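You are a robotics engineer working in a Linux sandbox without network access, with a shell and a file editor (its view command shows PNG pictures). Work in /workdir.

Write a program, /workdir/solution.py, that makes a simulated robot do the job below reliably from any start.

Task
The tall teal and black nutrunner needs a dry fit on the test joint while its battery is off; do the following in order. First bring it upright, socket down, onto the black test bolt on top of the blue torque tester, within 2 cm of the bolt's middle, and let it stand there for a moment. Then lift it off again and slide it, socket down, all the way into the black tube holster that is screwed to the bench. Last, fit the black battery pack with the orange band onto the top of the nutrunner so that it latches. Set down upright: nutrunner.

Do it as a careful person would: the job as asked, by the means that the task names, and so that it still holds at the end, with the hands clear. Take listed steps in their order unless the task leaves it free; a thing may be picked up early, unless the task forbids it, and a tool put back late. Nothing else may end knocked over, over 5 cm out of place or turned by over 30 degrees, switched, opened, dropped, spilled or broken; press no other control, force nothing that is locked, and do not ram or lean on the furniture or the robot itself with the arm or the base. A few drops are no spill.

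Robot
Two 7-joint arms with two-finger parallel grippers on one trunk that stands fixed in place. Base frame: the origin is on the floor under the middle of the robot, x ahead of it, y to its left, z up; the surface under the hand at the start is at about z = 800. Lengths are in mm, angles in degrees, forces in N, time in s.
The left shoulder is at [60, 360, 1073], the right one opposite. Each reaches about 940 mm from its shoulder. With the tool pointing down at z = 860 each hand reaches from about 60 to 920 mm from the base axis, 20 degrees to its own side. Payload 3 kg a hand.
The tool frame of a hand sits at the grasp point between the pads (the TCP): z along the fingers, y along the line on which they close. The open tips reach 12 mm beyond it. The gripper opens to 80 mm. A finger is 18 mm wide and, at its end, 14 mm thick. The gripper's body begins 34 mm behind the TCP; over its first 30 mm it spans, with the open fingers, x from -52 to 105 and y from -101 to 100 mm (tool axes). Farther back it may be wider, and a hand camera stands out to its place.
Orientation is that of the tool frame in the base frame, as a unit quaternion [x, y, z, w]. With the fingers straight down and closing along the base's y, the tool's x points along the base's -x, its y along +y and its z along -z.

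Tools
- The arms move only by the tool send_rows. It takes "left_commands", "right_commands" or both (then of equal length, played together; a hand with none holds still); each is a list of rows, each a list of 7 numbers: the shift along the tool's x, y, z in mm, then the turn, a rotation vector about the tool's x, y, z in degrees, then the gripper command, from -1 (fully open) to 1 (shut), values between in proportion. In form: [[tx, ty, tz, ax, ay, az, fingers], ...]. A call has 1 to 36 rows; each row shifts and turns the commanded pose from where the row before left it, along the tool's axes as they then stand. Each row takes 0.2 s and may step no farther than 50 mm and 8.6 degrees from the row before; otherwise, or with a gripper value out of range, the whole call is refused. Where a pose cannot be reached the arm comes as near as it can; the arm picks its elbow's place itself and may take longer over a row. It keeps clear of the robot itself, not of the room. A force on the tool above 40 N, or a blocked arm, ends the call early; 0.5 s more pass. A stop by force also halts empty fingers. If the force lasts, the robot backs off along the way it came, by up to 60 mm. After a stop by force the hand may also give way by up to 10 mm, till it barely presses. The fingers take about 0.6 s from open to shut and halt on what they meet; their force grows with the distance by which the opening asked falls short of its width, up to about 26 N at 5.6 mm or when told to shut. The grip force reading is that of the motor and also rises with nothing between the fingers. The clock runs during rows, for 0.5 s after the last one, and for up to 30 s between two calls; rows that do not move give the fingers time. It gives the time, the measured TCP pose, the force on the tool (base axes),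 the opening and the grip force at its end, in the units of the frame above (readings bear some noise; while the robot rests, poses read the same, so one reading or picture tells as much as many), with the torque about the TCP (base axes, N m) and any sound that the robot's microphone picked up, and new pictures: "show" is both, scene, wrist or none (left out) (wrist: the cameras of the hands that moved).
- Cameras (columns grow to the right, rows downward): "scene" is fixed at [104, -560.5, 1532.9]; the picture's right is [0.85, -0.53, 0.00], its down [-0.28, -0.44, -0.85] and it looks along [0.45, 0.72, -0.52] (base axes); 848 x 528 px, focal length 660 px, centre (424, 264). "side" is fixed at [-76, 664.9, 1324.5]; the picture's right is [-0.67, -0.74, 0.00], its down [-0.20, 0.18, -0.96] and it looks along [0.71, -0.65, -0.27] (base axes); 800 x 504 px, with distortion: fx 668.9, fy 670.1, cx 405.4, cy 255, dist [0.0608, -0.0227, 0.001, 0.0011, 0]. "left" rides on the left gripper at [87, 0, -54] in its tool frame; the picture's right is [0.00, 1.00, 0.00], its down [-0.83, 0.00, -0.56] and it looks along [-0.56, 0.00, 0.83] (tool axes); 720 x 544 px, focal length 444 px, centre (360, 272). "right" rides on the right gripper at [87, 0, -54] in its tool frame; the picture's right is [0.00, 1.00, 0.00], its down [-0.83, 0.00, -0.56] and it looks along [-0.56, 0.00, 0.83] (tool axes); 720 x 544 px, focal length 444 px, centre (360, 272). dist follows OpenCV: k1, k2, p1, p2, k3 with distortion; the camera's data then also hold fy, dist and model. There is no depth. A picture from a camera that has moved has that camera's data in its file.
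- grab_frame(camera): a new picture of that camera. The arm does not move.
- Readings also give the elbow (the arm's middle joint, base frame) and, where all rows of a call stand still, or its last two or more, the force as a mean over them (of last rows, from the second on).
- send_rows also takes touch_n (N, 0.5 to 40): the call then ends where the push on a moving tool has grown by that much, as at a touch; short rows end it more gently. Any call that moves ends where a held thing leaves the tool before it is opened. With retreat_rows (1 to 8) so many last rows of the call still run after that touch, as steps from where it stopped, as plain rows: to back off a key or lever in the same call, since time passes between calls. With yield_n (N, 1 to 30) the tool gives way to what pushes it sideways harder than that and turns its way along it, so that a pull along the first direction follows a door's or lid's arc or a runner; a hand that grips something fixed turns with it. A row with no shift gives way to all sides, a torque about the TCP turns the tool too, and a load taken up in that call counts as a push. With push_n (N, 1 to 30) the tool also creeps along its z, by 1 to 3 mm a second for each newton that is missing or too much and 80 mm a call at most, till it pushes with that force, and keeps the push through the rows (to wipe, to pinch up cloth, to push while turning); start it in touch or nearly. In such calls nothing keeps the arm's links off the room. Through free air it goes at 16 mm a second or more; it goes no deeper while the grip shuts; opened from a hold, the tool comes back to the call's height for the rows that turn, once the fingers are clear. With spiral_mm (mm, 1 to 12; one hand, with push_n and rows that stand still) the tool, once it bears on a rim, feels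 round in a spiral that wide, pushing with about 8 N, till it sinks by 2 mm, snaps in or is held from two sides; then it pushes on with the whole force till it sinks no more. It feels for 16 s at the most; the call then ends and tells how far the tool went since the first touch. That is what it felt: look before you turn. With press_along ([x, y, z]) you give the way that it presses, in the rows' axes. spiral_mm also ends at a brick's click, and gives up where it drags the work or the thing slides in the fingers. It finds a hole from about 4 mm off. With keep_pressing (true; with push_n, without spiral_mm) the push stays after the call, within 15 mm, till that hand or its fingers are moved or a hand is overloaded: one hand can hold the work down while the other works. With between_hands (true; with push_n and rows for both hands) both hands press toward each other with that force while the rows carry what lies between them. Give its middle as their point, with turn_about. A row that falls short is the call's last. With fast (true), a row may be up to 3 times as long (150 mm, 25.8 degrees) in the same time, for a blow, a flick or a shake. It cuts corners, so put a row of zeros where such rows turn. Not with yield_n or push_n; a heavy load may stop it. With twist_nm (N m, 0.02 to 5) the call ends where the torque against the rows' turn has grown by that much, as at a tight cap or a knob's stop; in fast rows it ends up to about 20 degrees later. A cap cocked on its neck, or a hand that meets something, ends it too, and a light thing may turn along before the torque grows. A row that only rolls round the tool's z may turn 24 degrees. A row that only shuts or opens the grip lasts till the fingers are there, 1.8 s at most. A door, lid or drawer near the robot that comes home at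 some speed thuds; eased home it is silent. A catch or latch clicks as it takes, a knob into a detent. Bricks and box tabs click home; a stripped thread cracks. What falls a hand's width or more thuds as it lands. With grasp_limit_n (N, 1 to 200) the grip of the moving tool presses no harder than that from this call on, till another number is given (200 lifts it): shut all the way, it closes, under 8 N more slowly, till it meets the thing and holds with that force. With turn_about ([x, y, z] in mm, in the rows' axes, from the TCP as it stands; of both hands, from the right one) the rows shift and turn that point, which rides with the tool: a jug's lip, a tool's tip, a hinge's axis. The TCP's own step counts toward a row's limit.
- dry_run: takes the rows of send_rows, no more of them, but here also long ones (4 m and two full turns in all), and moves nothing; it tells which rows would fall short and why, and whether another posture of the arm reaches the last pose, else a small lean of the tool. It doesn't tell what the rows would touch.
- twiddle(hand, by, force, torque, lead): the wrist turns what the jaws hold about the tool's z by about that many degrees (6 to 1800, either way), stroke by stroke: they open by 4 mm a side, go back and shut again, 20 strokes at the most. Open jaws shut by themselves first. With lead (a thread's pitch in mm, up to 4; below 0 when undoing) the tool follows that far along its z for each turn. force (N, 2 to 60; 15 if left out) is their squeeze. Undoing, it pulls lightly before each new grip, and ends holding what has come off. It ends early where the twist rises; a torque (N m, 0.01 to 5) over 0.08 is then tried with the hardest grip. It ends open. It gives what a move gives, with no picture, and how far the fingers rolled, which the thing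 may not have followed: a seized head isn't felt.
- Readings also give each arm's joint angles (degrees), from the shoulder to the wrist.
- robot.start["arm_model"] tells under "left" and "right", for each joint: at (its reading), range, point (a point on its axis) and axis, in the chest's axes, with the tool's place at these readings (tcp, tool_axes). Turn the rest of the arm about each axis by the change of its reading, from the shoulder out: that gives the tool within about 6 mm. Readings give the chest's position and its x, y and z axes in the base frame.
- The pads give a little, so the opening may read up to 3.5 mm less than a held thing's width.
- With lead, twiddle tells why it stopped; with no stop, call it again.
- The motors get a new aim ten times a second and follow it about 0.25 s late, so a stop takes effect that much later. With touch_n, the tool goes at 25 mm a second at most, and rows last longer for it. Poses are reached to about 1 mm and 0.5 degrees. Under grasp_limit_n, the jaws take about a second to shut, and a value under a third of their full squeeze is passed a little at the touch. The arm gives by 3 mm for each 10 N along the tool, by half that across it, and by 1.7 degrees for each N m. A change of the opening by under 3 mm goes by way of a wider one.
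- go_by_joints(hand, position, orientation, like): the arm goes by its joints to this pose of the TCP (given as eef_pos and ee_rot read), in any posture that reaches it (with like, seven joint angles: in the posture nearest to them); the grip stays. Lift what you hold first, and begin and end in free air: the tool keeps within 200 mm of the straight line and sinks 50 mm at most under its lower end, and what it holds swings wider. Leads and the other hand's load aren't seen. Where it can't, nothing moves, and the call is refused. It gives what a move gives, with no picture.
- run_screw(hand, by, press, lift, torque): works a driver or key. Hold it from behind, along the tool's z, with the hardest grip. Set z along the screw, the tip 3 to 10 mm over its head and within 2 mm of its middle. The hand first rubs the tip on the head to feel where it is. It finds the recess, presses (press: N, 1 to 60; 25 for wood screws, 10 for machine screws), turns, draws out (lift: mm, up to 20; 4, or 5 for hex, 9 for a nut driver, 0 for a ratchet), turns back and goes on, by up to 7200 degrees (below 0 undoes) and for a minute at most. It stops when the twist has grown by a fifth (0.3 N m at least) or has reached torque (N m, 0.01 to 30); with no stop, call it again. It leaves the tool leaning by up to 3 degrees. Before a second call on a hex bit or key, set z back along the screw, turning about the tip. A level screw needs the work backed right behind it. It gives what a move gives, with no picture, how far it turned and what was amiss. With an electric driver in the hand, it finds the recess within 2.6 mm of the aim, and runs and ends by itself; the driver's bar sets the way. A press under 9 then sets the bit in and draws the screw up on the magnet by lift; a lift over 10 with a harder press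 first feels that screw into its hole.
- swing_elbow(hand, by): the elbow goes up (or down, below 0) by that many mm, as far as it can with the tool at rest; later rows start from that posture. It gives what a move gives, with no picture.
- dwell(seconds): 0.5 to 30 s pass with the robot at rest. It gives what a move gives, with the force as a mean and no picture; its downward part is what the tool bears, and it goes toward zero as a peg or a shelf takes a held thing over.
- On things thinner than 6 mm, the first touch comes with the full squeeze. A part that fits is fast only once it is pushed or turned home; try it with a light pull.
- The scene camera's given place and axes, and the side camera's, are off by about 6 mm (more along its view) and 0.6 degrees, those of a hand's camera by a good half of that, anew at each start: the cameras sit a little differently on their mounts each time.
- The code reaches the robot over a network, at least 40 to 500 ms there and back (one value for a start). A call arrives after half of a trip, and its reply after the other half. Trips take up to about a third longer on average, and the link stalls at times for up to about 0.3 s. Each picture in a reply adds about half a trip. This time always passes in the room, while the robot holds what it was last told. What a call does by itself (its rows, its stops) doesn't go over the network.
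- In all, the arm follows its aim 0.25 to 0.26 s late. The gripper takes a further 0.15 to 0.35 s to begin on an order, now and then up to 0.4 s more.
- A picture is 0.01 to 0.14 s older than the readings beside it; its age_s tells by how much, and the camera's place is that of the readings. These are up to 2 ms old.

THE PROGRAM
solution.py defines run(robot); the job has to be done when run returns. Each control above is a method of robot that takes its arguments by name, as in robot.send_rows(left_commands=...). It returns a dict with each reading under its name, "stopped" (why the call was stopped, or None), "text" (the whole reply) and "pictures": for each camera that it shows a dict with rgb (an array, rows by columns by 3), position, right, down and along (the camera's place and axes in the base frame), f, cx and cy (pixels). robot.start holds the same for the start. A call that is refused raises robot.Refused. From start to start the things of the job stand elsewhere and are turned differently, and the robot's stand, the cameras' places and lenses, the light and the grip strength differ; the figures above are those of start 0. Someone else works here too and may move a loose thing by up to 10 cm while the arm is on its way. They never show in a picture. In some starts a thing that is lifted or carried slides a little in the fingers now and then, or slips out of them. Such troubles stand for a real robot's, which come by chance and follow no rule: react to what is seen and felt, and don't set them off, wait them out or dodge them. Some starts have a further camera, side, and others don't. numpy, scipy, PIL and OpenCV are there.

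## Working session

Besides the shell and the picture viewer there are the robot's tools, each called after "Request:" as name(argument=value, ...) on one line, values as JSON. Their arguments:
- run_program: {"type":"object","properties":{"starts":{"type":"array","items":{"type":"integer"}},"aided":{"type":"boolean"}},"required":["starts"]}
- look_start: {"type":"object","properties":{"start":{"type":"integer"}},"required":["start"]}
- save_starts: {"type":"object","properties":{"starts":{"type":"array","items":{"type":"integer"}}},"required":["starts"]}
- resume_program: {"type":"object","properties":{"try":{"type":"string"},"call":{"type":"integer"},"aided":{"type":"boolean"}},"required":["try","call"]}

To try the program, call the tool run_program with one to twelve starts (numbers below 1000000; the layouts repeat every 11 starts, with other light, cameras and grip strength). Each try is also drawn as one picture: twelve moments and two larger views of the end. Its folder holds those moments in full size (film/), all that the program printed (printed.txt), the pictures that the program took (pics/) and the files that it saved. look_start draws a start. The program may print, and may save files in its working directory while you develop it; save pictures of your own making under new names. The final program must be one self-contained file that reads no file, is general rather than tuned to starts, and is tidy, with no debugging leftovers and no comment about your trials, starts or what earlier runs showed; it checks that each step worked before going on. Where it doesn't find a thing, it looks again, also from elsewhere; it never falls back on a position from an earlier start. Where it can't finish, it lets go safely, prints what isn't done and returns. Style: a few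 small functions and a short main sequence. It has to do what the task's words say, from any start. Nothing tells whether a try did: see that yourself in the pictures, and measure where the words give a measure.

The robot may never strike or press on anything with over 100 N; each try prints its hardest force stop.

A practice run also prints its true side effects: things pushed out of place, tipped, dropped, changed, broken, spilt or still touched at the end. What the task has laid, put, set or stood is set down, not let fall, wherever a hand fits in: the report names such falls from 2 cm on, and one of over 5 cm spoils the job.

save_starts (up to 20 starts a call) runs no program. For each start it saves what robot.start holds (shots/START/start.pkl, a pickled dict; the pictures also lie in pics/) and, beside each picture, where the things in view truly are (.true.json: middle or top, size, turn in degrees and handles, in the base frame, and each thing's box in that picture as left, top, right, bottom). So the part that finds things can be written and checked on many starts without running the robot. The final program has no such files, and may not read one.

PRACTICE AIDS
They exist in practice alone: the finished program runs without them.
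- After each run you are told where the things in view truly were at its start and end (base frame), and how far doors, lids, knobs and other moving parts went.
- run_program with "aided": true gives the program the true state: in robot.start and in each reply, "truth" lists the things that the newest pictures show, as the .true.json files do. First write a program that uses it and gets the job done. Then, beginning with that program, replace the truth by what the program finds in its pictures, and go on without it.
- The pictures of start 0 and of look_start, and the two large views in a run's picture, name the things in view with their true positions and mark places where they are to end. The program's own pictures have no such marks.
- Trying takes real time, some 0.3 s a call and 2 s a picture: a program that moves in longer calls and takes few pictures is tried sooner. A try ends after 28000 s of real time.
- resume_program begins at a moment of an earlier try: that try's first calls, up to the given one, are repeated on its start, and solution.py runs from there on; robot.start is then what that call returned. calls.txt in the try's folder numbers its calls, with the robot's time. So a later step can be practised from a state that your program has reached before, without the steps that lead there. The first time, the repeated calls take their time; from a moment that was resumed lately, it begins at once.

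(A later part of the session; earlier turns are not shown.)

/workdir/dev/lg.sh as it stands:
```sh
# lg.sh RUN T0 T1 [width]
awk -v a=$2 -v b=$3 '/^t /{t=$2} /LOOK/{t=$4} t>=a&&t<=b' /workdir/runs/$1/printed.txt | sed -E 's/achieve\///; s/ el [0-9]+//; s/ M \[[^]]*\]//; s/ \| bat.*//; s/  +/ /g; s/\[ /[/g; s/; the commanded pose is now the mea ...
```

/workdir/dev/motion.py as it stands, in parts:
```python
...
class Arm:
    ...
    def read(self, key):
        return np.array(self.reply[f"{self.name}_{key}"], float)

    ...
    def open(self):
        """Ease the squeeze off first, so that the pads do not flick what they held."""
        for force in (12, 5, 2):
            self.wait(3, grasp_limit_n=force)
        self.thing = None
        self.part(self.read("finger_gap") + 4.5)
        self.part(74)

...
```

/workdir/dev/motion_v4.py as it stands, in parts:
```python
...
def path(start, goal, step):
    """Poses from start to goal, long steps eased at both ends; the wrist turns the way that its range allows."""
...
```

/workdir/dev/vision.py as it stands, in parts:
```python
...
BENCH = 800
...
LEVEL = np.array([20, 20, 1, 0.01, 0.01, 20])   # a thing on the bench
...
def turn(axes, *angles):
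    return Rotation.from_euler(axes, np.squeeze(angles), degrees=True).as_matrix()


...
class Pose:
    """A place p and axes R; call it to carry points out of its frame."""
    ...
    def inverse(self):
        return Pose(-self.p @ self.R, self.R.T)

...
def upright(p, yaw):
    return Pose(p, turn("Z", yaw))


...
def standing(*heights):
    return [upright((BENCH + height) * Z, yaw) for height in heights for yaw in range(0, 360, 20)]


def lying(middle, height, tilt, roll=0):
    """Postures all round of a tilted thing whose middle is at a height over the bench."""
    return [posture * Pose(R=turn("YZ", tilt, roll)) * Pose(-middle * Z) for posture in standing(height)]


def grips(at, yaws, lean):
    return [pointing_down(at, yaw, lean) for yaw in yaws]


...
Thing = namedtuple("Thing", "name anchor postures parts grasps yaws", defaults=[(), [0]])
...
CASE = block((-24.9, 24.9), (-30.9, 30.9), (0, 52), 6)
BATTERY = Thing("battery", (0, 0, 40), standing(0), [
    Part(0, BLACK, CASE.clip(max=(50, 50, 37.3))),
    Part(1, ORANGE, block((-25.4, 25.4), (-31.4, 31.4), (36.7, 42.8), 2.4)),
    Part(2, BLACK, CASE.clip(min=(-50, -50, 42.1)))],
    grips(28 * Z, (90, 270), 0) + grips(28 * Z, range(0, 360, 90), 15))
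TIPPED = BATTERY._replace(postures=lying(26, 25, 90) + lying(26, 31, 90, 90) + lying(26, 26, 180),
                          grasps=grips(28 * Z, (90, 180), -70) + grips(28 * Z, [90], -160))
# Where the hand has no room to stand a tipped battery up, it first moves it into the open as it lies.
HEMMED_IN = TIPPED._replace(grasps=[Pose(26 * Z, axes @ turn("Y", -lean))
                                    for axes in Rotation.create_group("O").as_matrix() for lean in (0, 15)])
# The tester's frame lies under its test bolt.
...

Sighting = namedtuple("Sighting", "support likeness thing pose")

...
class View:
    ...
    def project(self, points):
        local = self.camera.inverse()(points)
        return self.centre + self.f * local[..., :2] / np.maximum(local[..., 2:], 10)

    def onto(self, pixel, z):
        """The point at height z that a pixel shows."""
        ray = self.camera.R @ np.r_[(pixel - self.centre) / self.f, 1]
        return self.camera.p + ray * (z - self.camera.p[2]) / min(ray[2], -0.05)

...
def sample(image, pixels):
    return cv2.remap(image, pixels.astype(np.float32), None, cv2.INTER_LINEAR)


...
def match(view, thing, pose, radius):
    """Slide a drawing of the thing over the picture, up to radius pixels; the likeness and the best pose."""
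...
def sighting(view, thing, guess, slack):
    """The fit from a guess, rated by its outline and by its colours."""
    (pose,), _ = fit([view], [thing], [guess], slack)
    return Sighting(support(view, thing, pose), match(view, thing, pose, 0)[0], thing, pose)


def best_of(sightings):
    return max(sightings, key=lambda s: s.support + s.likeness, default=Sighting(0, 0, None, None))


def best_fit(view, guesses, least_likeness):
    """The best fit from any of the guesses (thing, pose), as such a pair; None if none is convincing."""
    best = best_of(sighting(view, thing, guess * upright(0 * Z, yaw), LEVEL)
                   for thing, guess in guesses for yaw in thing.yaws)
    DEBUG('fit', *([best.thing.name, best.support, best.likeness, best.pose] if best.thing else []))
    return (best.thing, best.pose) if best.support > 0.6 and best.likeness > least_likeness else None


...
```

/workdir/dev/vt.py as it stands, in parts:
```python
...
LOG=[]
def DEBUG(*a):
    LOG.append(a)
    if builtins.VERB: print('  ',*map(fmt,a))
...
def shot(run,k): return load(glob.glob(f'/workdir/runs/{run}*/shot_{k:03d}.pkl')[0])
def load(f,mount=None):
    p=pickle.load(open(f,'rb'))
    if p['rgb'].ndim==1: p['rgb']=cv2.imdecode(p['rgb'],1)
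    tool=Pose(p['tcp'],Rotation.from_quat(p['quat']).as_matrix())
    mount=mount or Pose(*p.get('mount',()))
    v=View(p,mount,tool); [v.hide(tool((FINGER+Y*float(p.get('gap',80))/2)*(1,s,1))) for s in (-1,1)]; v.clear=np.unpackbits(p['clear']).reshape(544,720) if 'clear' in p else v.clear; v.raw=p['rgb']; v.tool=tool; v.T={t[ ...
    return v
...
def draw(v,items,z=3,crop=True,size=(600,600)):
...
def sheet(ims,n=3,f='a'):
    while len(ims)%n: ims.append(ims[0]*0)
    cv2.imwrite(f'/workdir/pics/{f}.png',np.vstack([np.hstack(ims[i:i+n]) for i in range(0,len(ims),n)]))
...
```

```bash
cd /workdir && sh dev/lg.sh 064_start122 255 370 200 | grep -v "part/wait" | cut -c1-200 | sed 's/fit_battery\///; s/lift_battery\///; s/| cor \[[^|]*//' | grep -v "reach_for/move.*0\.[01] *$"; echo; sh dev/lg.sh 064_start31 305 470 200 | grep -v "part/wait" | cut -c1-200 | sed 's/fit_battery\///; s/lift_battery\///; s/| cor \[[^|]*//' | grep "LOOK\|fit\|STOP\|hold"; cat dev/shots.py; cat dev/vt.py
```

```text
t 255.2 holster/rise/move [715.5 267.4 1167.2] yaw -22 F [-0. 0.1 -0.3] gap 79.4 0.1 
 LOOK 22 t 256.0 holster/see_at 
 near 0.78 55 [719.2 269.7 813.9] yaw -21.1 tilt 0.4
t 262.1 find/lookouts/move [419.4 140.8 1391. ] yaw -0 F [-0.2 0.2 -0.1] gap 79.4 0.0 
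 LOOK 23 t 262.8 find/lookouts 
 fit battery 0.81 0.70 [479.7 -99.6 852.1] yaw 91.0 tilt 180.0
 LOOK 24 t 279.6 take_hold/reach_for 
 fit battery 1.00 0.88 [480.1 -100.4 851.3] yaw 90.2 tilt 180.0
 LOOK 25 t 287.5 take_hold/reach_for 
 fit battery 0.90 0.81 [480.5 -100.3 851.2] yaw 90.0 tilt 180.0
 LOOK 26 t 295.2 take_hold/reach_for 
 fit battery 0.64 0.68 [480.3 -99.8 851.8] yaw 90.1 tilt 180.0
t 302.4 take_hold/reach_for/move [480.6 -99.8 824.8] yaw 0 F [-0.2 0.2 1.9] gap 79.4 0.2 
t 304.6 reach_for/hold/wait [480.4 -99.9 824.6] yaw 0 F [0.4 0.3 2.6] gap 49.9 36.9 
t 307.4 put_down/move [479.1 -100. 959.3] yaw 0 F [-0.2 -0.1 -3.7] gap 49.9 37.7 
t 310.7 put_down/move [498.3 27. 960.2] yaw -46 F [-0.3 0.5 -0.5] gap 0.1 20.0 STOP ['heard: thud', 'stopped in row 14 (left hand): the held thing left the tool'] 
Trouble: the battery slipped out of the left hand.
t 317.9 rise/move/move [498.1 26.7 1065.8] yaw -46 F [0.1 0.2 0.4] gap 80.0 0.1 
t 323.1 rise/move/move [497.2 27.8 1168.1] yaw -46 F [-0.2 0.3 0.1] gap 80.0 0.1 
t 326.3 find/lookouts/move [419.6 141.1 1389.7] yaw -0 F [-0.2 0. -0.1] gap 80.0 0.1 
 LOOK 27 t 327.1 find/lookouts 
 fit battery 0.93 0.71 [439.2 9.2 830.9] yaw 33.9 tilt 90.0
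 LOOK 28 t 343.5 take_hold/reach_for 
 fit battery 0.66 0.70 [439. 8.9 830.3] yaw -15.9 tilt 90.0
 LOOK 29 t 351.2 take_hold/reach_for 
 fit battery 0.87 0.83 [439.4 9. 830.2] yaw 24.5 tilt 90.0
 LOOK 30 t 359.1 take_hold/reach_for 
 fit battery 0.93 0.83 [439.5 9.2 830.8] yaw -20.9 tilt 90.0
t 365.9 take_hold/reach_for/move [415.9 24. 834.3] yaw -32 F [0.1 1.1 0.5] gap 80.0 0.0 STOP ['stopped in row 17 (left hand): touch'] 

 LOOK 26 t 305.5 lift_battery 
t 308.3 carry/move [531.6 -99.5 912.4] yaw 0 F [0.2 -0.2 -0.1] gap 0.1 25.1 STOP ['stopped in row 9 (left hand): the held thing left the tool'] 
 LOOK 27 t 327.7 find/lookouts 
 fit battery 0.79 0.74 [531.2 -87.2 852.1] yaw 87.3 tilt 180.0
t 336.8 take_hold/reach_for/move [531.1 -86.2 1167.9] yaw -2 F [0.3 -0.3 0. ] gap 79.6 0.0 
t 343.4 take_hold/reach_for/move [531.1 -86.6 1045.8] yaw -3 F [0.3 0. -0.1] gap 79.6 0.2 
 LOOK 28 t 344.1 take_hold/reach_for 
 fit battery 1.00 0.86 [532.2 -89.1 851.9] yaw 88.2 tilt 180.0
t 346.6 take_hold/reach_for/move [531.5 -88.7 1045.9] yaw -2 F [0.1 0.2 -0.4] gap 79.6 0.0 
t 351.1 take_hold/reach_for/move [532.3 -89.4 974.6] yaw -2 F [0.2 -0.1 0.2] gap 79.6 0.0 
 LOOK 29 t 351.9 take_hold/reach_for 
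 fit battery 0.93 0.87 [532. -89.2 852.3] yaw 88.1 tilt 180.0
t 354.4 take_hold/reach_for/move [531.7 -88.1 974.6] yaw -2 F [-0.1 -0.2 -0. ] gap 79.6 0.0 
t 358.8 take_hold/reach_for/move [533.5 -90.5 903.1] yaw -2 F [-0.1 0.1 -0.1] gap 79.6 0.1 
 LOOK 30 t 359.6 take_hold/reach_for 
 fit battery 0.63 0.69 [531.8 -89. 852.6] yaw 88.1 tilt 180.0
t 362.1 take_hold/reach_for/move [531.4 -88.8 904.1] yaw -2 F [0. 0. -0.2] gap 79.6 0.1 
t 366.9 take_hold/reach_for/move [531.4 -87.8 825.6] yaw -2 F [-0.2 -0.1 0.2] gap 79.6 0.1 
t 369.0 reach_for/hold/wait [531.3 -87.9 825.6] yaw -2 F [0.1 -0.1 -0.2] gap 49.8 31.6 
t 378.0 put_down/move [566.3 144.8 959.3] yaw -90 F [-0.3 -0.4 -0.3] gap 0.0 24.6 STOP ['stopped in row 26 (left hand): the held thing left the tool'] 
 LOOK 31 t 396.1 find/lookouts 
 fit battery 0.87 0.75 [570.7 65.9 852. ] yaw 1.6 tilt 180.0
t 406.8 take_hold/reach_for/move [570.6 67.2 1169.5] yaw -88 F [-0.1 0. -0.1] gap 80.2 0.1 
t 413.4 take_hold/reach_for/move [571.8 64.5 1045.6] yaw -88 F [0.1 0.3 -0.1] gap 80.2 0.0 
 LOOK 32 t 414.1 take_hold/reach_for 
 fit battery 1.00 0.85 [570.5 65. 852. ] yaw 1.6 tilt 180.0
t 416.6 take_hold/reach_for/move [568.9 65.2 1044.6] yaw -88 F [0.1 0.1 0.1] gap 80.2 0.1 
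t 421.1 take_hold/reach_for/move [571.3 63.9 974.8] yaw -88 F [-0.1 -0.1 0.1] gap 80.2 0.0 
 LOOK 33 t 421.9 take_hold/reach_for 
 fit battery 0.99 0.90 [570.6 65.5 852.8] yaw 1.5 tilt 180.0
t 424.3 take_hold/reach_for/move [569.5 66.7 973.8] yaw -88 F [0. 0.2 -0. ] gap 80.2 0.1 
t 428.7 take_hold/reach_for/move [570.8 65.2 905.2] yaw -89 F [-0.3 -0.2 0.2] gap 80.2 0.0 
 LOOK 34 t 429.5 take_hold/reach_for 
 fit battery 0.98 0.83 [570.6 65.3 852.8] yaw 1.5 tilt 180.0
t 432.0 take_hold/reach_for/move [571. 65.1 904.5] yaw -89 F [0. 0. 0.1] gap 80.2 0.1 
t 436.7 take_hold/reach_for/move [571.6 65.6 826.3] yaw -89 F [0.3 -0.2 -0.1] gap 80.2 0.1 
t 438.7 reach_for/hold/wait [571.5 65.6 826.4] yaw -89 F [-0.1 0.1 0. ] gap 49.9 31.7 
t 451.4 shift/move/move [564.6 145.9 837.5] yaw -90 F [0.6 1.1 -3.8] gap 49.9 31.9 STOP ['stopped in row 16 (left hand): touch'] 
exec(open('/workdir/dev/vt.py').read())
r=sys.argv[1]; ims=[draw(shot(r,int(k)),[],crop=False,size=(480,363)) for k in sys.argv[2:]]
sheet(ims,min(3,len(ims)))
import sys,pickle,glob,time,json,builtins
sys.path.insert(0,'/workdir/dev')
import numpy as np
np.set_printoptions(precision=2,suppress=True,linewidth=180)
def fmt(a):
    if hasattr(a,'tilt'): return f'{a.p} yaw {wrap(a.yaw):.1f} tilt {a.tilt:.1f}'
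    if isinstance(a,(float,np.floating)): return f'{a:.2f}'
    return str(a)
LOG=[]
def DEBUG(*a):
    LOG.append(a)
    if builtins.VERB: print('  ',*map(fmt,a))
builtins.DEBUG=DEBUG; builtins.VERB=True
exec(open('/workdir/dev/vision.py').read()+open('/workdir/dev/motion.py').read())
def shot(run,k): return load(glob.glob(f'/workdir/runs/{run}*/shot_{k:03d}.pkl')[0])
def load(f,mount=None):
    p=pickle.load(open(f,'rb'))
    if p['rgb'].ndim==1: p['rgb']=cv2.imdecode(p['rgb'],1)
    tool=Pose(p['tcp'],Rotation.from_quat(p['quat']).as_matrix())
    mount=mount or Pose(*p.get('mount',()))
    v=View(p,mount,tool); [v.hide(tool((FINGER+Y*float(p.get('gap',80))/2)*(1,s,1))) for s in (-1,1)]; v.clear=np.unpackbits(p['clear']).reshape(544,720) if 'clear' in p else v.clear; v.raw=p['rgb']; v.tool=tool; v.T={t['name']:t for t in p.get('truth') or []}; v.file=f; v.where=p.get('where'); v.held=Pose(*p['held']) if p.get('held') else None
    return v
def true_pose(T,thing):
    if thing is NUTRUNNER: t=T['cordless nutrunner']; return upright(np.array(t['centre'])-140*Z,t['yaw'])
    if thing is BATTERY: t=T['battery pack']; return upright(np.array(t['centre'])-26*Z,t['yaw'])
    if thing is TESTER: t=T['torque tester']; return upright(np.array(t['centre'])+[20,0,-26],t['yaw'])
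    t=T['tool holster']; return upright(np.array(t['top'])-12*Z,t['yaw'])
def draw(v,items,z=3,crop=True,size=(600,600)):
    im=cv2.resize((255*(v.raw[:,:,::-1]/255.)**.65).astype(np.uint8),None,fx=z,fy=z,interpolation=cv2.INTER_CUBIC); A=[]
    for th,po in items:
        P,n=outline(v,th,po)
        if not len(P): continue
        m,c,w=edges(v,P,n,1); q=(v.project(P)+.5)*z-.5; A.append(q)
        for a,mm,cc,ww in zip(q,m,c,w): cv2.circle(im,tuple(np.round(a).astype(int)),2,(0,255,0) if abs(mm)<.5*ww and cc>.2 else (0,0,255),-1)
    if crop and A:
        A=np.vstack(A); c=(A.min(0)+A.max(0))/2; h=np.ptp(A,axis=0).max()+40
        s=size[0]/h; return cv2.warpAffine(im,np.array([[s,0,size[0]/2-s*c[0]],[0,s,size[1]/2-s*c[1]]]),size,flags=cv2.INTER_AREA)
    return cv2.resize(im,size,interpolation=cv2.INTER_AREA)
def sheet(ims,n=3,f='a'):
    while len(ims)%n: ims.append(ims[0]*0)
    cv2.imwrite(f'/workdir/pics/{f}.png',np.vstack([np.hstack(ims[i:i+n]) for i in range(0,len(ims),n)]))
def mv(m): return np.r_[m.p,Rotation.from_matrix(m.R).as_rotvec(degrees=True)]
CAM=Rotation.from_matrix(np.array([[0,1,0],[-.83,0,-.56],[-.56,0,.83]]).T).as_matrix()
def pic(run,k,gap=80):
    f=glob.glob(f'/workdir/runs/{run}*/pics/{k:03d}_left.json')[0]
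    j=json.load(open(f)); R=Rotation.from_matrix(np.c_[j['right'],j['down'],j['along']]).as_matrix()@CAM.T
    tool=Pose(np.array(j['position'])-R@CAMERA_AT,R)
    j['rgb']=cv2.imread(f[:-4]+'png')[:,:,::-1]; v=View(j,Pose(),tool); v.raw=j['rgb']; v.tool=tool
    [v.hide(tool((FINGER+Y*gap/2)*(1,k,1))) for k in (-1,1)]
    return v
```

```bash
cd /workdir && cat > /tmp/t.py <<'EOF'
exec(open('/workdir/dev/vt.py').read())
builtins.VERB=False
ims=[]
for run,ks,p,yaw in (('064_start122',(23,24,25),(480,-100),90),('064_start31',(27,28,29),(532,-89),88),('064_start31',(31,32,33),(570.6,65.4),1.5)):
  for k in ks:
    v=shot(run,k); out=[]
    for th,po in ((BATTERY,upright((*p,800),yaw)),(TIPPED,upright((*p,852),yaw)*Pose(R=turn('Y',180)))):
        s=sighting(v,th,po,LEVEL); out.append(s)
    print(run,k,[(round(s.support,2),round(s.likeness,2)) for s in out], v.T.get('battery pack'))
    for s in out: ims.append(draw(v,[(s.thing,s.pose)],z=4,size=(260,260)))
sheet(ims,6)
EOF
python /tmp/t.py
```

```text
064_start122 23 [(np.float64(0.77), 0.73), (np.float64(0.81), 0.69)] None
064_start122 24 [(np.float64(1.0), 0.87), (np.float64(1.0), 0.88)] {'name': 'battery pack', 'centre': [480.0, -100.0, 826.0], 'size': [50.0, 62.0, 52.0], 'yaw': -90.0, 'tilt': 0, 'foot_top_z': [800.0, 852.0]}
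064_start122 25 [(np.float64(0.97), 0.81), (np.float64(0.91), 0.81)] {'name': 'battery pack', 'centre': [480.0, -100.0, 826.0], 'size': [50.0, 62.0, 52.0], 'yaw': -90.0, 'tilt': 0, 'foot_top_z': [800.0, 852.0]}
064_start31 27 [(np.float64(0.78), 0.74), (np.float64(0.74), 0.72)] None
064_start31 28 [(np.float64(1.0), 0.85), (np.float64(1.0), 0.86)] {'name': 'battery pack', 'centre': [532.0, -89.0, 826.0], 'size': [50.0, 62.0, 52.0], 'yaw': -92.0, 'tilt': 0, 'foot_top_z': [800.0, 852.0]}
064_start31 29 [(np.float64(0.99), 0.87), (np.float64(0.93), 0.87)] {'name': 'battery pack', 'centre': [532.0, -89.0, 826.0], 'size': [50.0, 62.0, 52.0], 'yaw': -92.0, 'tilt': 0, 'foot_top_z': [800.0, 852.0]}
064_start31 31 [(np.float64(0.85), 0.73), (np.float64(0.85), 0.75)] None
064_start31 32 [(np.float64(1.0), 0.84), (np.float64(1.0), 0.85)] {'name': 'battery pack', 'centre': [571.0, 65.0, 826.0], 'size': [50.0, 62.0, 52.0], 'yaw': -179.0, 'tilt': 180, 'foot_top_z': [800.0, 852.0]}
064_start31 33 [(np.float64(0.94), 0.88), (np.float64(0.99), 0.9)] {'name': 'battery pack', 'centre': [571.0, 65.0, 826.0], 'size': [50.0, 62.0, 52.0], 'yaw': -179.0, 'tilt': 180, 'foot_top_z': [800.0, 852.0]}
```

View /workdir/pics/a.png

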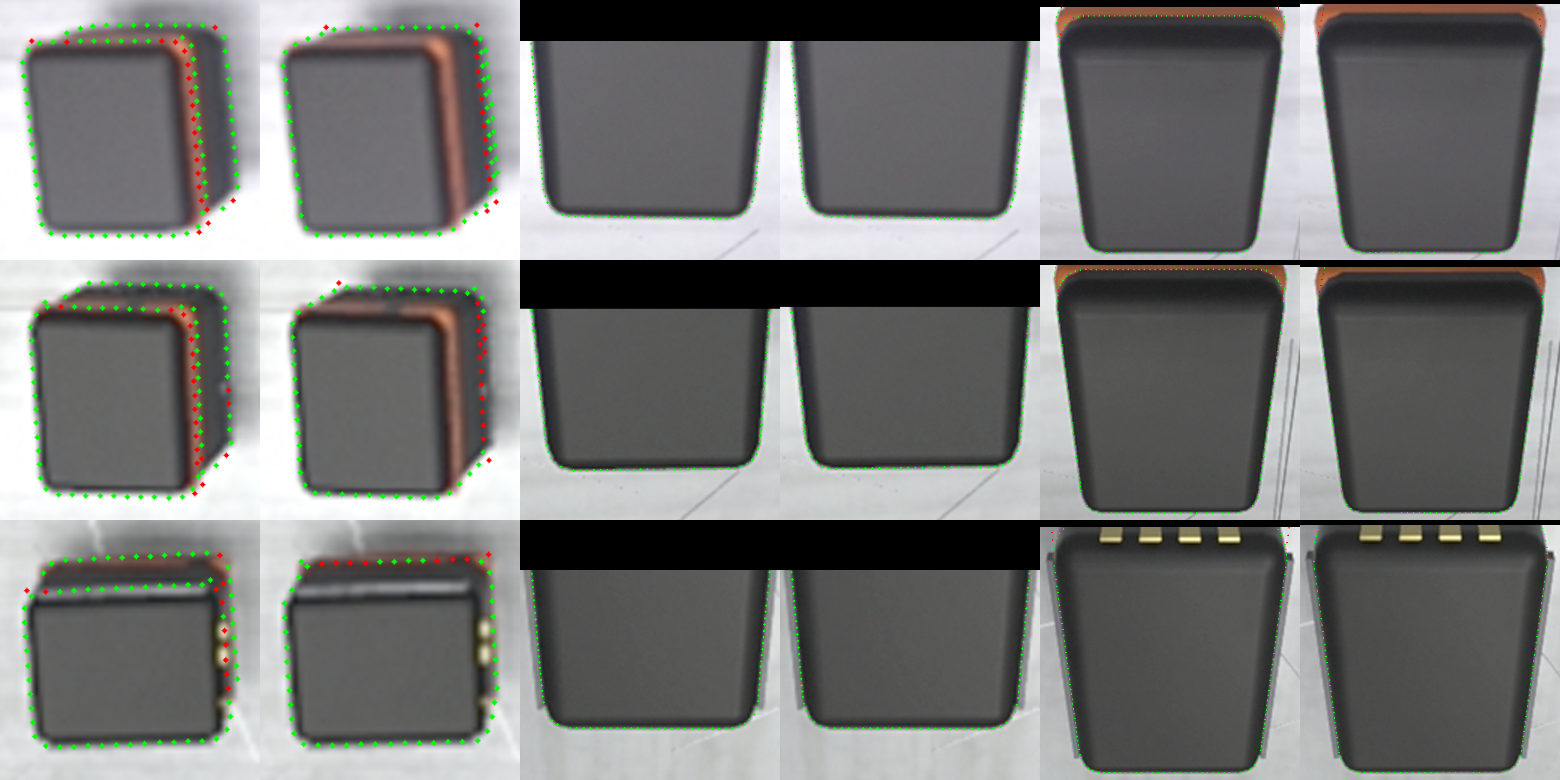

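```bash
cd /workdir && cat > /tmp/e.py <<'EOF'
import sys; sys.path.insert(0,'/workdir/dev'); from ed import *
sub(V, '''BATTERY = Thing("battery", (0, 0, 40), standing(0), [''',
'''BAND = [(x, y, 40) for x, y in product(range(-25, 26), range(-31, 32)) if abs(x) == 25 or abs(y) == 31]
BATTERY = Thing("battery", (0, 0, 40), standing(0) + lying(26, 25, 90) + lying(26, 31, 90, 90) + lying(26, 26, 180), [''',
'''TIPPED = BATTERY._replace(postures=lying(26, 25, 90) + lying(26, 31, 90, 90) + lying(26, 26, 180),
                          grasps=grips(28 * Z, (90, 180), -70) + grips(28 * Z, [90], -160))
''', '''TIPPED = BATTERY._replace(grasps=[grasp * Pose(-7 * Z)
                                  for grasp in grips(28 * Z, (90, 180), -70) + grips(28 * Z, [90], -160)])
''',
'''[Pose(26 * Z, axes @ turn("Y", -lean))
''', '''[Pose(26 * Z, axes @ turn("Y", -lean)) * Pose(-6 * Z)
''',
'''Sighting = namedtuple("Sighting", "support likeness thing pose")''', '''Sighting = namedtuple("Sighting", "support likeness pose")''',
'''match(view, thing, pose, 0)[0], thing, pose)''', '''match(view, thing, pose, 0)[0], pose)''',
'''Sighting(0, 0, None, None)''', '''Sighting(0, 0, None)''')
s=open(V).read()
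s=s[:s.index('def best_fit')]+'''def best_fit(view, thing, guesses, least_likeness):
    """The pose that fits best from any of the guesses; None if none is convincing."""
    best = best_of(sighting(view, thing, guess * upright(0 * Z, yaw), LEVEL) for guess in guesses for yaw in thing.yaws)
    DEBUG('fit', thing.name, best.support, best.likeness, best.pose)
    return best.pose if best.support > 0.6 and best.likeness > least_likeness else None


def refind(view, thing, pose):
    """Look for a thing close to where it should be."""
    return best_fit(view, thing, [pose, match(view, thing, pose, 30)[1]], 0.3)


def search(view, thing):
    """Look all over a picture for a thing."""
    anchors, matches = [posture(thing.anchor) for posture in thing.postures], []
    for pixel in product(range(60, 720, 120), range(54, 544, 109)):
        if 200 < view.onto(pixel, BENCH)[0] < 1000:
            poses = [posture + (view.onto(pixel, a[2]) - a) for posture, a in zip(thing.postures, anchors)]
            matches += sorted((match(view, thing, pose, 63) for pose in poses), key=lambda m: -m[0])[:KEEP]
    matches.sort(key=lambda m: -m[0])
    return best_fit(view, thing, [pose for _, pose in matches if abs(pose.p[1] - 150) < 550][:TOTAL], 0.42)
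KEEP, TOTAL = 8, 32


def tint(view, points):
    """How orange or gold the picture is at some points."""
    r, g, b = sample(view.soft, view.project(points)[None])[0].T
    return (r - b) / (g + 0.15)
'''
open(V,'w').write(s)
EOF
python /tmp/e.py; python - <<'EOF'
exec(open('/workdir/dev/vt.py').read())
# dataset of battery searches with truth
import os
D=[]
for d in sorted(glob.glob('/workdir/runs/0*')):
    fs=sorted(glob.glob(d+'/shot_*.pkl'))
    if not fs or int(os.path.basename(d)[:3])<25: continue
    P=[]
    for f in fs:
        p=pickle.load(open(f,'rb')); P.append((f,p.get('where') or '',{t['name']:t for t in p.get('truth') or []}.get('battery pack')))
    for i,(f,w,t) in enumerate(P):
        if 'battery' in w and 'find' in w:
            nx=[q[2] for q in P[i:i+3] if q[2] and ('find' in q[1] or 'reach' in q[1] or 'take' in q[1])]
            if nx: D.append((f,nx[0]))
pickle.dump(D,open('/tmp/D.pkl','wb')); print(len(D))
import collections; print(collections.Counter((t['tilt'],t['centre'][2]) for f,t in D))
EOF
nproc
```

```text
258
Counter({(0, 826.0): 187, (90, 825.0): 44, (90, 831.0): 21, (162, 832.0): 5, (180, 826.0): 1})
2
```

```bash
cd /workdir && cat > dev/x7.py <<'EOF'
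exec(open('/workdir/dev/vt.py').read())
builtins.VERB=False
cv2.setNumThreads(1)
D=pickle.load(open('/tmp/D.pkl','rb')); k=int(sys.argv[1]); out=[]
for f,t in D[k::2]:
    v=load(f); t0=time.time(); po=search(v,BATTERY); l=LOG[-1]
    out.append((f,t,None if l[4] is None else (l[4].p,l[4].R),l[2],l[3],po is not None,time.time()-t0))
    pickle.dump(out,open(f'/tmp/S{k}.pkl','wb'))
EOF
export OMP_NUM_THREADS=1 OPENBLAS_NUM_THREADS=1; (python dev/x7.py 0 & python dev/x7.py 1; wait)
```

```text
Still running in the background as job /tmp/bash_jobs.1000/47a2936dd2d1 (pid 11222).
```

```bash
cd /workdir && cat > dev/x8.py <<'EOF'
exec(open('/workdir/dev/vt.py').read())
S=sum((pickle.load(open(f'/tmp/S{k}.pkl','rb')) for k in (0,1)),[]); S.sort(key=lambda s:s[0]); print(len(S), np.mean([s[-1] for s in S]))
M=[]
for f,t,po,su,li,ok,dt in S:
    nm=f[14:-4]
    if not ok: print('none',nm,round(su,2),round(li,2),t['centre'],t['tilt']); continue
    v=load(f); po=Pose(*po); err=np.linalg.norm(po(26*Z)-t['centre'])
    rolls=[po*Pose(26*Z,turn('Y',a))*Pose(-26*Z) for a in range(0,360,90)]
    sc=np.array([tint(v,r(BAND)).mean() for r in rolls]); b=rolls[sc.argmax()]; o=np.sort(sc)
    M.append(o[-1]-o[-2])
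    if err>4 or abs(b.tilt-t['tilt'])>20 or sc.argmax() or M[-1]<0.1: print(nm,f'err {err:.0f} s {su:.2f} l {li:.2f} tilt {po.tilt:.0f}->{b.tilt:.0f} true',t['tilt'],t['centre'],sc)
print(np.percentile(M,[0,5,25,50]))
EOF
sleep 420; python dev/x8.py
```

```text
258 5.591905684434166
039_start8/shot_020 err 2 s 0.95 l 0.78 tilt 0->0 true 0 [480.0, -150.0, 826.0] [0.26 0.16 0.07 0.09]
039_start9/shot_020 err 1 s 0.76 l 0.74 tilt 0->0 true 0 [530.0, -100.0, 826.0] [0.22 0.19 0.02 0.02]
040_start1/shot_024 err 1 s 0.83 l 0.75 tilt 0->0 true 0 [480.0, -100.0, 826.0] [0.27 0.25 0.07 0.1 ]
040_start15/shot_026 err 0 s 0.80 l 0.72 tilt 0->0 true 0 [480.0, -100.0, 826.0] [ 0.16  0.11 -0.01  0.  ]
041_start20/shot_045 err 1 s 0.89 l 0.75 tilt 0->0 true 0 [530.0, -100.0, 826.0] [0.19 0.12 0.02 0.05]
041_start23/shot_019 err 1 s 0.82 l 0.78 tilt 0->0 true 0 [480.0, -100.0, 826.0] [0.2  0.19 0.01 0.  ]
041_start27/shot_019 err 1 s 0.80 l 0.74 tilt 0->0 true 0 [530.0, -100.0, 826.0] [0.25 0.21 0.04 0.08]
042_start20/shot_041 err 0 s 0.93 l 0.78 tilt 0->0 true 0 [530.0, -100.0, 826.0] [0.23 0.18 0.02 0.06]
042_start26/shot_032 err 1 s 0.92 l 0.77 tilt 0->0 true 0 [480.0, -100.0, 826.0] [ 0.17  0.14 -0.    0.  ]
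042_start30/shot_033 err 1 s 0.92 l 0.79 tilt 0->0 true 0 [542.0, -77.0, 826.0] [0.24 0.15 0.04 0.03]
042_start31/shot_027 err 1 s 0.82 l 0.72 tilt 0->0 true 0 [530.0, -100.0, 826.0] [0.19 0.16 0.01 0.02]
043_start33/shot_033 err 1 s 0.97 l 0.70 tilt 90->90 true 90 [568.0, 72.0, 825.0] [0.28 0.19 0.   0.08]
043_start33/shot_035 err 1 s 0.94 l 0.70 tilt 90->90 true 90 [568.0, 72.0, 825.0] [ 0.28  0.19 -0.01  0.08]
043_start33/shot_037 err 1 s 0.93 l 0.69 tilt 90->90 true 90 [568.0, 72.0, 825.0] [0.29 0.19 0.01 0.09]
043_start33/shot_039 err 1 s 0.96 l 0.73 tilt 90->90 true 90 [568.0, 72.0, 825.0] [0.28 0.19 0.01 0.08]
043_start33/shot_041 err 1 s 0.97 l 0.71 tilt 90->90 true 90 [568.0, 72.0, 825.0] [ 0.28  0.19 -0.    0.08]
043_start34/shot_029 err 1 s 0.77 l 0.76 tilt 0->0 true 0 [480.0, -100.0, 826.0] [0.23 0.19 0.03 0.04]
043_start34/shot_039 err 1 s 0.94 l 0.77 tilt 0->0 true 0 [517.0, 140.0, 826.0] [0.13 0.09 0.05 0.09]
043_start35/shot_028 err 7 s 0.71 l 0.62 tilt 0->180 true 162 [608.0, 264.0, 832.0] [0.04 0.06 0.08 0.08]
043_start35/shot_031 err 7 s 0.67 l 0.61 tilt 0->180 true 162 [608.0, 264.0, 832.0] [0.04 0.05 0.09 0.09]
043_start35/shot_034 err 7 s 0.72 l 0.60 tilt 0->180 true 162 [608.0, 264.0, 832.0] [0.03 0.05 0.09 0.09]
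043_start35/shot_037 err 7 s 0.72 l 0.63 tilt 0->90 true 162 [608.0, 264.0, 832.0] [0.05 0.04 0.09 0.09]
043_start35/shot_040 err 7 s 0.69 l 0.62 tilt 0->90 true 162 [608.0, 264.0, 832.0] [0.04 0.04 0.09 0.09]
043_start36/shot_036 err 1 s 0.96 l 0.80 tilt 0->90 true 0 [578.0, 98.0, 826.0] [0.2  0.25 0.05 0.04]
043_start36/shot_042 err 1 s 0.97 l 0.80 tilt 0->90 true 0 [552.0, 117.0, 826.0] [0.18 0.04 0.06 0.25]
043_start36/shot_048 err 1 s 0.95 l 0.81 tilt 0->0 true 0 [585.0, 96.0, 826.0] [0.22 0.18 0.04 0.08]
043_start36/shot_054 err 1 s 0.96 l 0.80 tilt 0->0 true 0 [585.0, 93.0, 826.0] [0.22 0.18 0.04 0.08]
043_start36/shot_060 err 1 s 0.86 l 0.81 tilt 0->90 true 0 [540.0, 100.0, 826.0] [0.18 0.22 0.04 0.05]
043_start37/shot_024 err 1 s 0.80 l 0.79 tilt 0->90 true 0 [480.0, -100.0, 826.0] [0.21 0.23 0.02 0.02]
043_start37/shot_030 err 1 s 0.83 l 0.82 tilt 180->90 true 0 [509.0, 119.0, 826.0] [0.04 0.25 0.15 0.02]
043_start38/shot_022 err 2 s 0.78 l 0.74 tilt 0->0 true 0 [530.0, -100.0, 826.0] [0.25 0.2  0.02 0.05]
043_start38/shot_028 err 2 s 0.79 l 0.78 tilt 0->90 true 0 [542.0, -11.0, 826.0] [0.21 0.25 0.03 0.03]
043_start39/shot_041 err 2 s 0.78 l 0.76 tilt 0->90 true 0 [500.0, 8.0, 826.0] [0.17 0.24 0.03 0.02]
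043_start40/shot_027 err 1 s 0.99 l 0.82 tilt 0->90 true 0 [488.0, -2.0, 826.0] [0.15 0.23 0.04 0.02]
045_start41/shot_031 err 1 s 0.93 l 0.83 tilt 0->0 true 0 [489.0, -90.0, 826.0] [0.29 0.25 0.07 0.08]
045_start43/shot_067 err 1 s 0.75 l 0.84 tilt 180->0 true 0 [501.0, 88.0, 826.0] [0.05 0.01 0.12 0.01]
045_start43/shot_073 err 0 s 0.75 l 0.84 tilt 180->0 true 0 [513.0, 125.0, 826.0] [0.05 0.02 0.13 0.03]
none 045_start44/shot_028 0.56 0.57 [380.0, -143.0, 826.0] 0
045_start44/shot_029 err 1 s 0.83 l 0.78 tilt 0->90 true 0 [380.0, -143.0, 826.0] [0.17 0.22 0.07 0.05]
none 045_start46/shot_038 0.45 0.69 [430.0, -150.0, 826.0] 0
045_start46/shot_039 err 1 s 0.76 l 0.79 tilt 0->90 true 0 [430.0, -150.0, 826.0] [0.14 0.19 0.03 0.02]
none 045_start46/shot_044 0.53 0.59 [469.0, -242.0, 826.0] 0
none 045_start47/shot_031 0.51 0.7 [429.0, -149.0, 826.0] 0
045_start47/shot_032 err 0 s 0.87 l 0.77 tilt 0->90 true 0 [429.0, -149.0, 826.0] [0.17 0.23 0.07 0.05]
none 045_start48/shot_033 0.34 0.59 [396.0, -47.0, 826.0] 0
045_start48/shot_034 err 1 s 0.98 l 0.88 tilt 180->180 true 0 [396.0, -47.0, 826.0] [0.11 0.04 0.1  0.02]
045_start49/shot_030 err 2 s 0.81 l 0.78 tilt 0->0 true 0 [602.0, -35.0, 826.0] [0.22 0.13 0.04 0.07]
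045_start49/shot_036 err 1 s 0.82 l 0.79 tilt 0->0 true 0 [602.0, -34.0, 826.0] [0.22 0.13 0.04 0.08]
045_start49/shot_042 err 1 s 0.74 l 0.85 tilt 180->0 true 0 [542.0, 160.0, 826.0] [0.05 0.06 0.16 0.05]
none 045_start50/shot_032 0.48 0.56 [421.0, -118.0, 826.0] 0
045_start50/shot_033 err 2 s 0.82 l 0.81 tilt 180->0 true 0 [421.0, -118.0, 826.0] [0.07 0.05 0.15 0.15]
051_start53/shot_022 err 3 s 0.79 l 0.72 tilt 0->0 true 0 [530.0, -100.0, 826.0] [0.24 0.21 0.04 0.07]
051_start57/shot_038 err 1 s 0.96 l 0.80 tilt 180->90 true 0 [460.0, 52.0, 826.0] [0.04 0.02 0.12 0.17]
051_start59/shot_028 err 1 s 0.78 l 0.70 tilt 0->0 true 0 [480.0, -100.0, 826.0] [0.18 0.14 0.01 0.02]
051_start59/shot_034 err 2 s 0.94 l 0.80 tilt 180->90 true 0 [511.0, 135.0, 826.0] [0.03 0.04 0.12 0.15]
051_start59/shot_040 err 2 s 0.94 l 0.80 tilt 180->0 true 0 [513.0, 89.0, 826.0] [0.03 0.04 0.14 0.11]
051_start59/shot_046 err 1 s 0.93 l 0.78 tilt 180->0 true 0 [514.0, 91.0, 826.0] [0.03 0.04 0.13 0.12]
051_start60/shot_023 err 1 s 0.93 l 0.79 tilt 0->0 true 0 [530.0, -100.0, 826.0] [0.22 0.17 0.02 0.06]
051_start60/shot_029 err 1 s 0.96 l 0.80 tilt 0->90 true 0 [543.0, 18.0, 826.0] [0.2  0.22 0.04 0.05]
052_start56/shot_021 err 0 s 0.79 l 0.74 tilt 0->0 true 0 [480.0, -100.0, 826.0] [0.24 0.22 0.03 0.06]
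052_start56/shot_027 err 1 s 0.79 l 0.77 tilt 0->90 true 0 [496.0, 5.0, 826.0] [0.17 0.24 0.03 0.02]
052_start56/shot_033 err 2 s 0.81 l 0.72 tilt 180->90 true 0 [496.0, 9.0, 826.0] [0.03 0.02 0.15 0.24]
052_start56/shot_039 err 2 s 0.93 l 0.79 tilt 180->90 true 0 [554.0, 183.0, 826.0] [0.03 0.07 0.18 0.19]
052_start56/shot_045 err 1 s 0.78 l 0.79 tilt 0->90 true 0 [541.0, 130.0, 826.0] [0.15 0.21 0.04 0.03]
052_start62/shot_027 err 1 s 0.77 l 0.78 tilt 0->90 true 0 [515.0, 96.0, 826.0] [0.14 0.19 0.02 0.01]
052_start62/shot_033 err 1 s 0.82 l 0.77 tilt 0->90 true 0 [504.0, 61.0, 826.0] [0.16 0.02 0.03 0.18]
052_start64/shot_021 err 2 s 0.89 l 0.77 tilt 0->0 true 0 [530.0, -100.0, 826.0] [0.21 0.15 0.   0.04]
052_start66/shot_028 err 1 s 0.94 l 0.82 tilt 0->90 true 0 [517.0, 96.0, 826.0] [0.15 0.22 0.04 0.01]
052_start67/shot_021 err 0 s 0.77 l 0.73 tilt 0->0 true 0 [480.0, -100.0, 826.0] [0.28 0.24 0.07 0.1 ]
052_start69/shot_027 err 1 s 0.77 l 0.77 tilt 0->90 true 0 [554.0, 24.0, 826.0] [0.18 0.22 0.04 0.03]
052_start69/shot_033 err 1 s 0.79 l 0.77 tilt 0->90 true 0 [541.0, 116.0, 826.0] [0.14 0.2  0.04 0.03]
052_start69/shot_039 err 1 s 0.79 l 0.78 tilt 0->90 true 0 [546.0, 116.0, 826.0] [0.15 0.22 0.05 0.03]
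052_start91/shot_032 err 2 s 0.78 l 0.73 tilt 0->0 true 0 [530.0, -143.0, 826.0] [0.26 0.17 0.07 0.08]
052_start91/shot_038 err 1 s 0.74 l 0.72 tilt 180->90 true 0 [585.0, 145.0, 826.0] [0.06 0.21 0.18 0.05]
053_start70/shot_021 err 0 s 0.81 l 0.78 tilt 0->0 true 0 [480.0, -100.0, 826.0] [0.17 0.16 0.01 0.  ]
053_start71/shot_039 err 1 s 0.89 l 0.77 tilt 0->0 true 0 [530.0, -100.0, 826.0] [0.23 0.16 0.07 0.09]
053_start71/shot_045 err 1 s 0.85 l 0.78 tilt 0->90 true 0 [572.0, 139.0, 826.0] [0.18 0.22 0.06 0.05]
053_start75/shot_021 err 0 s 0.80 l 0.73 tilt 0->0 true 0 [530.0, -100.0, 826.0] [0.24 0.2  0.05 0.07]
053_start81/shot_022 err 1 s 0.92 l 0.79 tilt 0->0 true 0 [480.0, -100.0, 826.0] [0.23 0.22 0.04 0.06]
053_start81/shot_028 err 1 s 0.98 l 0.84 tilt 0->90 true 0 [504.0, 65.0, 826.0] [0.15 0.17 0.05 0.04]
053_start81/shot_034 err 1 s 0.89 l 0.83 tilt 0->0 true 0 [494.0, 71.0, 826.0] [0.16 0.1  0.06 0.06]
053_start81/shot_040 err 1 s 0.91 l 0.82 tilt 0->90 true 0 [499.0, 56.0, 826.0] [0.15 0.21 0.07 0.04]
053_start81/shot_046 err 1 s 0.96 l 0.79 tilt 0->90 true 0 [566.0, 171.0, 826.0] [0.17 0.18 0.05 0.06]
053_start81/shot_058 err 0 s 0.89 l 0.82 tilt 0->90 true 0 [558.0, 157.0, 826.0] [0.18 0.22 0.06 0.06]
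053_start82/shot_022 err 1 s 0.82 l 0.74 tilt 0->0 true 0 [530.0, -100.0, 826.0] [0.24 0.17 0.02 0.07]
057_start78/shot_021 err 1 s 0.90 l 0.79 tilt 0->0 true 0 [480.0, -100.0, 826.0] [0.18 0.17 0.01 0.01]
057_start84/shot_022 err 2 s 0.85 l 0.74 tilt 0->0 true 0 [480.0, -150.0, 826.0] [0.24 0.15 0.07 0.06]
057_start84/shot_028 err 1 s 0.88 l 0.77 tilt 0->90 true 0 [552.0, 99.0, 826.0] [0.19 0.27 0.08 0.05]
057_start86/shot_025 err 1 s 0.79 l 0.74 tilt 0->0 true 0 [530.0, -100.0, 826.0] [0.24 0.24 0.04 0.05]
057_start89/shot_022 err 1 s 0.82 l 0.74 tilt 0->0 true 0 [480.0, -100.0, 826.0] [0.19 0.17 0.01 0.  ]
057_start92/shot_021 err 1 s 0.93 l 0.76 tilt 0->0 true 0 [480.0, -100.0, 826.0] [0.23 0.2  0.05 0.07]
057_start93/shot_027 err 1 s 0.75 l 0.77 tilt 0->0 true 0 [530.0, -100.0, 826.0] [ 0.18  0.15 -0.01 -0.01]
057_start93/shot_033 err 1 s 0.74 l 0.74 tilt 180->90 true 0 [572.0, 141.0, 826.0] [0.02 0.02 0.17 0.23]
058_start93/shot_007 err 0 s 0.90 l 0.72 tilt 90->90 true 90 [641.0, 107.0, 825.0] [ 0.33  0.25 -0.02  0.04]
058_start93/shot_021 err 0 s 0.90 l 0.70 tilt 90->90 true 90 [641.0, 107.0, 825.0] [ 0.32  0.24 -0.02  0.04]
059_start93/shot_010 err 0 s 1.00 l 0.75 tilt 90->90 true 90 [567.0, 144.0, 825.0] [ 0.2   0.14 -0.01  0.05]
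059_start93/shot_017 err 0 s 1.00 l 0.76 tilt 90->90 true 90 [565.0, 145.0, 825.0] [ 0.19  0.13 -0.03  0.03]
059_start93/shot_024 err 0 s 1.00 l 0.75 tilt 90->90 true 90 [566.0, 145.0, 825.0] [ 0.2   0.14 -0.02  0.04]
059_start93/shot_031 err 1 s 0.99 l 0.75 tilt 90->90 true 90 [565.0, 144.0, 825.0] [ 0.22  0.17 -0.01  0.05]
059_start93/shot_038 err 1 s 1.00 l 0.75 tilt 90->90 true 90 [564.0, 144.0, 825.0] [ 0.21  0.16 -0.01  0.05]
059_start93/shot_045 err 1 s 1.00 l 0.75 tilt 90->90 true 90 [566.0, 144.0, 825.0] [ 0.2   0.14 -0.02  0.04]
059_start93/shot_052 err 1 s 0.99 l 0.76 tilt 90->90 true 90 [565.0, 145.0, 825.0] [ 0.23  0.17 -0.01  0.06]
059_start93/shot_059 err 1 s 0.96 l 0.73 tilt 90->90 true 90 [564.0, 143.0, 825.0] [ 0.16  0.11 -0.04  0.02]
060_start93/shot_022 err 2 s 0.78 l 0.69 tilt 180->0 true 0 [609.0, 100.0, 826.0] [0.02 0.01 0.17 0.13]
060_start93/shot_030 err 1 s 0.78 l 0.76 tilt 180->90 true 0 [565.0, 146.0, 826.0] [ 0.01  0.18  0.14 -0.  ]
060_start93/shot_038 err 2 s 0.78 l 0.75 tilt 180->90 true 0 [564.0, 144.0, 826.0] [-0.01  0.16  0.11 -0.02]
061_start114/shot_025 err 0 s 0.83 l 0.76 tilt 0->0 true 0 [480.0, -100.0, 826.0] [0.27 0.26 0.06 0.08]
061_start114/shot_031 err 1 s 0.92 l 0.79 tilt 0->90 true 0 [532.0, 136.0, 826.0] [0.17 0.21 0.06 0.04]
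061_start115/shot_025 err 0 s 0.79 l 0.74 tilt 0->0 true 0 [530.0, -100.0, 826.0] [0.28 0.23 0.05 0.1 ]
061_start115/shot_031 err 1 s 0.79 l 0.76 tilt 0->90 true 0 [548.0, -15.0, 826.0] [0.25 0.29 0.05 0.07]
061_start118/shot_032 err 2 s 0.87 l 0.78 tilt 0->0 true 0 [489.0, -104.0, 826.0] [0.2  0.13 0.03 0.02]
061_start118/shot_038 err 0 s 0.94 l 0.81 tilt 0->90 true 0 [520.0, 24.0, 826.0] [0.15 0.22 0.03 0.01]
061_start119/shot_021 err 1 s 0.83 l 0.76 tilt 0->0 true 0 [530.0, -100.0, 826.0] [0.25 0.21 0.03 0.07]
061_start125/shot_022 err 1 s 0.90 l 0.78 tilt 0->0 true 0 [480.0, -100.0, 826.0] [0.22 0.19 0.04 0.06]
064_start122/shot_023 err 0 s 0.81 l 0.70 tilt 180->0 true 0 [480.0, -100.0, 826.0] [0.02 0.04 0.2  0.12]
064_start15/shot_023 err 0 s 0.74 l 0.73 tilt 0->0 true 0 [480.0, -100.0, 826.0] [ 0.21  0.13 -0.    0.04]
064_start15/shot_029 err 0 s 0.86 l 0.76 tilt 0->90 true 0 [513.0, 56.0, 826.0] [0.13 0.16 0.01 0.  ]
064_start15/shot_035 err 0 s 0.85 l 0.79 tilt 0->90 true 0 [518.0, 57.0, 826.0] [0.14 0.17 0.01 0.01]
064_start20/shot_023 err 0 s 0.90 l 0.80 tilt 0->0 true 0 [530.0, -100.0, 826.0] [0.21 0.15 0.02 0.05]
064_start20/shot_029 err 1 s 0.93 l 0.76 tilt 0->0 true 0 [533.0, -99.0, 826.0] [0.22 0.17 0.02 0.06]
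064_start20/shot_035 err 0 s 0.95 l 0.81 tilt 0->90 true 0 [577.0, 139.0, 826.0] [0.19 0.21 0.04 0.04]
064_start20/shot_041 err 1 s 0.96 l 0.81 tilt 0->90 true 0 [595.0, 179.0, 826.0] [0.19 0.22 0.03 0.05]
064_start20/shot_047 err 1 s 0.96 l 0.81 tilt 0->90 true 0 [572.0, 146.0, 826.0] [0.18 0.18 0.03 0.05]
064_start26/shot_029 err 1 s 0.91 l 0.80 tilt 0->0 true 0 [480.0, -100.0, 826.0] [0.2  0.14 0.   0.02]
064_start31/shot_021 err 1 s 0.84 l 0.73 tilt 0->0 true 0 [530.0, -100.0, 826.0] [0.19 0.16 0.01 0.02]
064_start31/shot_027 err 2 s 0.79 l 0.74 tilt 180->0 true 0 [532.0, -89.0, 826.0] [0.03 0.06 0.2  0.18]
064_start31/shot_031 err 1 s 0.87 l 0.75 tilt 180->180 true 180 [571.0, 65.0, 826.0] [0.12 0.03 0.03 0.05]
064_start31/shot_074 err 1 s 0.98 l 0.75 tilt 180->0 true 0 [565.0, 141.0, 826.0] [0.07 0.1  0.12 0.09]
064_start31/shot_084 err 1 s 0.97 l 0.79 tilt 0->0 true 0 [564.0, 138.0, 826.0] [0.13 0.09 0.08 0.09]
064_start31/shot_090 err 1 s 0.87 l 0.80 tilt 0->90 true 0 [567.0, 142.0, 826.0] [0.2  0.07 0.05 0.22]
064_start39/shot_030 err 2 s 0.76 l 0.75 tilt 0->90 true 0 [504.0, 14.0, 826.0] [0.18 0.26 0.04 0.03]
064_start43/shot_040 err 1 s 0.97 l 0.80 tilt 0->0 true 0 [514.0, 97.0, 826.0] [0.12 0.07 0.03 0.07]
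064_start58/shot_027 err 1 s 0.80 l 0.77 tilt 180->90 true 0 [530.0, 109.0, 826.0] [0.03 0.02 0.14 0.21]
064_start58/shot_033 err 0 s 0.76 l 0.77 tilt 0->90 true 0 [568.0, 94.0, 826.0] [0.18 0.24 0.03 0.02]
064_start71/shot_023 err 1 s 0.94 l 0.76 tilt 0->0 true 0 [530.0, -100.0, 826.0] [0.24 0.16 0.07 0.1 ]
064_start71/shot_029 err 1 s 0.93 l 0.76 tilt 0->90 true 0 [543.0, 53.0, 826.0] [0.17 0.25 0.08 0.06]
[0.   0.01 0.05 0.1 ]
```

```bash
cd /workdir && cat > dev/x8.py <<'EOF'
exec(open('/workdir/dev/vt.py').read())
S=sum((pickle.load(open(f'/tmp/S{k}.pkl','rb')) for k in (0,1)),[]); S.sort(key=lambda s:s[0])
B=np.array(BAND,float)
def a_all(v,p): return tint(v,p(B)).mean()
def a_vis(v,p):
    to=p.inverse()(v.camera.p)-B; w=(to*np.trunc(B/(25,31,99))).sum(1).clip(0)
    return (tint(v,p(B))*w).sum()/(w.sum()+1e-9)
def a_near(v,p):
    to=p.inverse()(v.camera.p); return tint(v,p(B[B[:,:2]@to[:2]>0])).mean()
R=[]
for f,t,po,su,li,ok,dt in S:
    if not ok: continue
    po=Pose(*po)
    if t['tilt']==90:
        if abs(po.tilt-90)>5: print('side wrong',f)
        good=po
    else:
        if abs(po.tilt-90)<5: print('upright wrong',f)
        good=po if abs(po.tilt-t['tilt'])<30 else po*Pose(52*Z,turn('Y',180))
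    v=load(f); bad=good*Pose(52*Z,turn('Y',180)); d=v.camera.p-good(26*Z)
    R.append((f[14:-4],t['tilt'],np.degrees(np.arctan2(np.hypot(*d[:2]),d[2])),*[a(v,good)-a(v,bad) for a in (a_all,a_vis,a_near)]))
for k in (3,4,5):
    print(np.percentile([r[k] for r in R],[0,1,5,25,50]))
for r in sorted(R,key=lambda r:r[4])[:12]: print(r[0],r[1],np.array(r[2:]))
EOF
python dev/x8.py
```

```text
[-0.01  0.04  0.08  0.16  0.2 ]
[0.05 0.06 0.3  0.44 0.55]
[-0.    0.06  0.17  0.33  0.44]
043_start35/shot_028 162 [23.55  0.04  0.05  0.06]
045_start48/shot_034 0 [ 4.29 -0.01  0.05 -0.  ]
043_start35/shot_037 162 [23.48  0.04  0.06  0.06]
043_start35/shot_040 162 [23.5   0.05  0.06  0.07]
043_start35/shot_031 162 [23.63  0.05  0.07  0.08]
043_start35/shot_034 162 [23.68  0.06  0.07  0.08]
045_start43/shot_067 0 [6.57 0.07 0.23 0.1 ]
051_start59/shot_034 0 [13.56  0.08  0.23  0.18]
051_start59/shot_040 0 [14.22  0.11  0.23  0.23]
064_start31/shot_031 180 [19.02  0.09  0.24  0.16]
051_start59/shot_046 0 [14.4   0.11  0.24  0.23]
053_start81/shot_034 0 [13.11  0.1   0.27  0.22]
```

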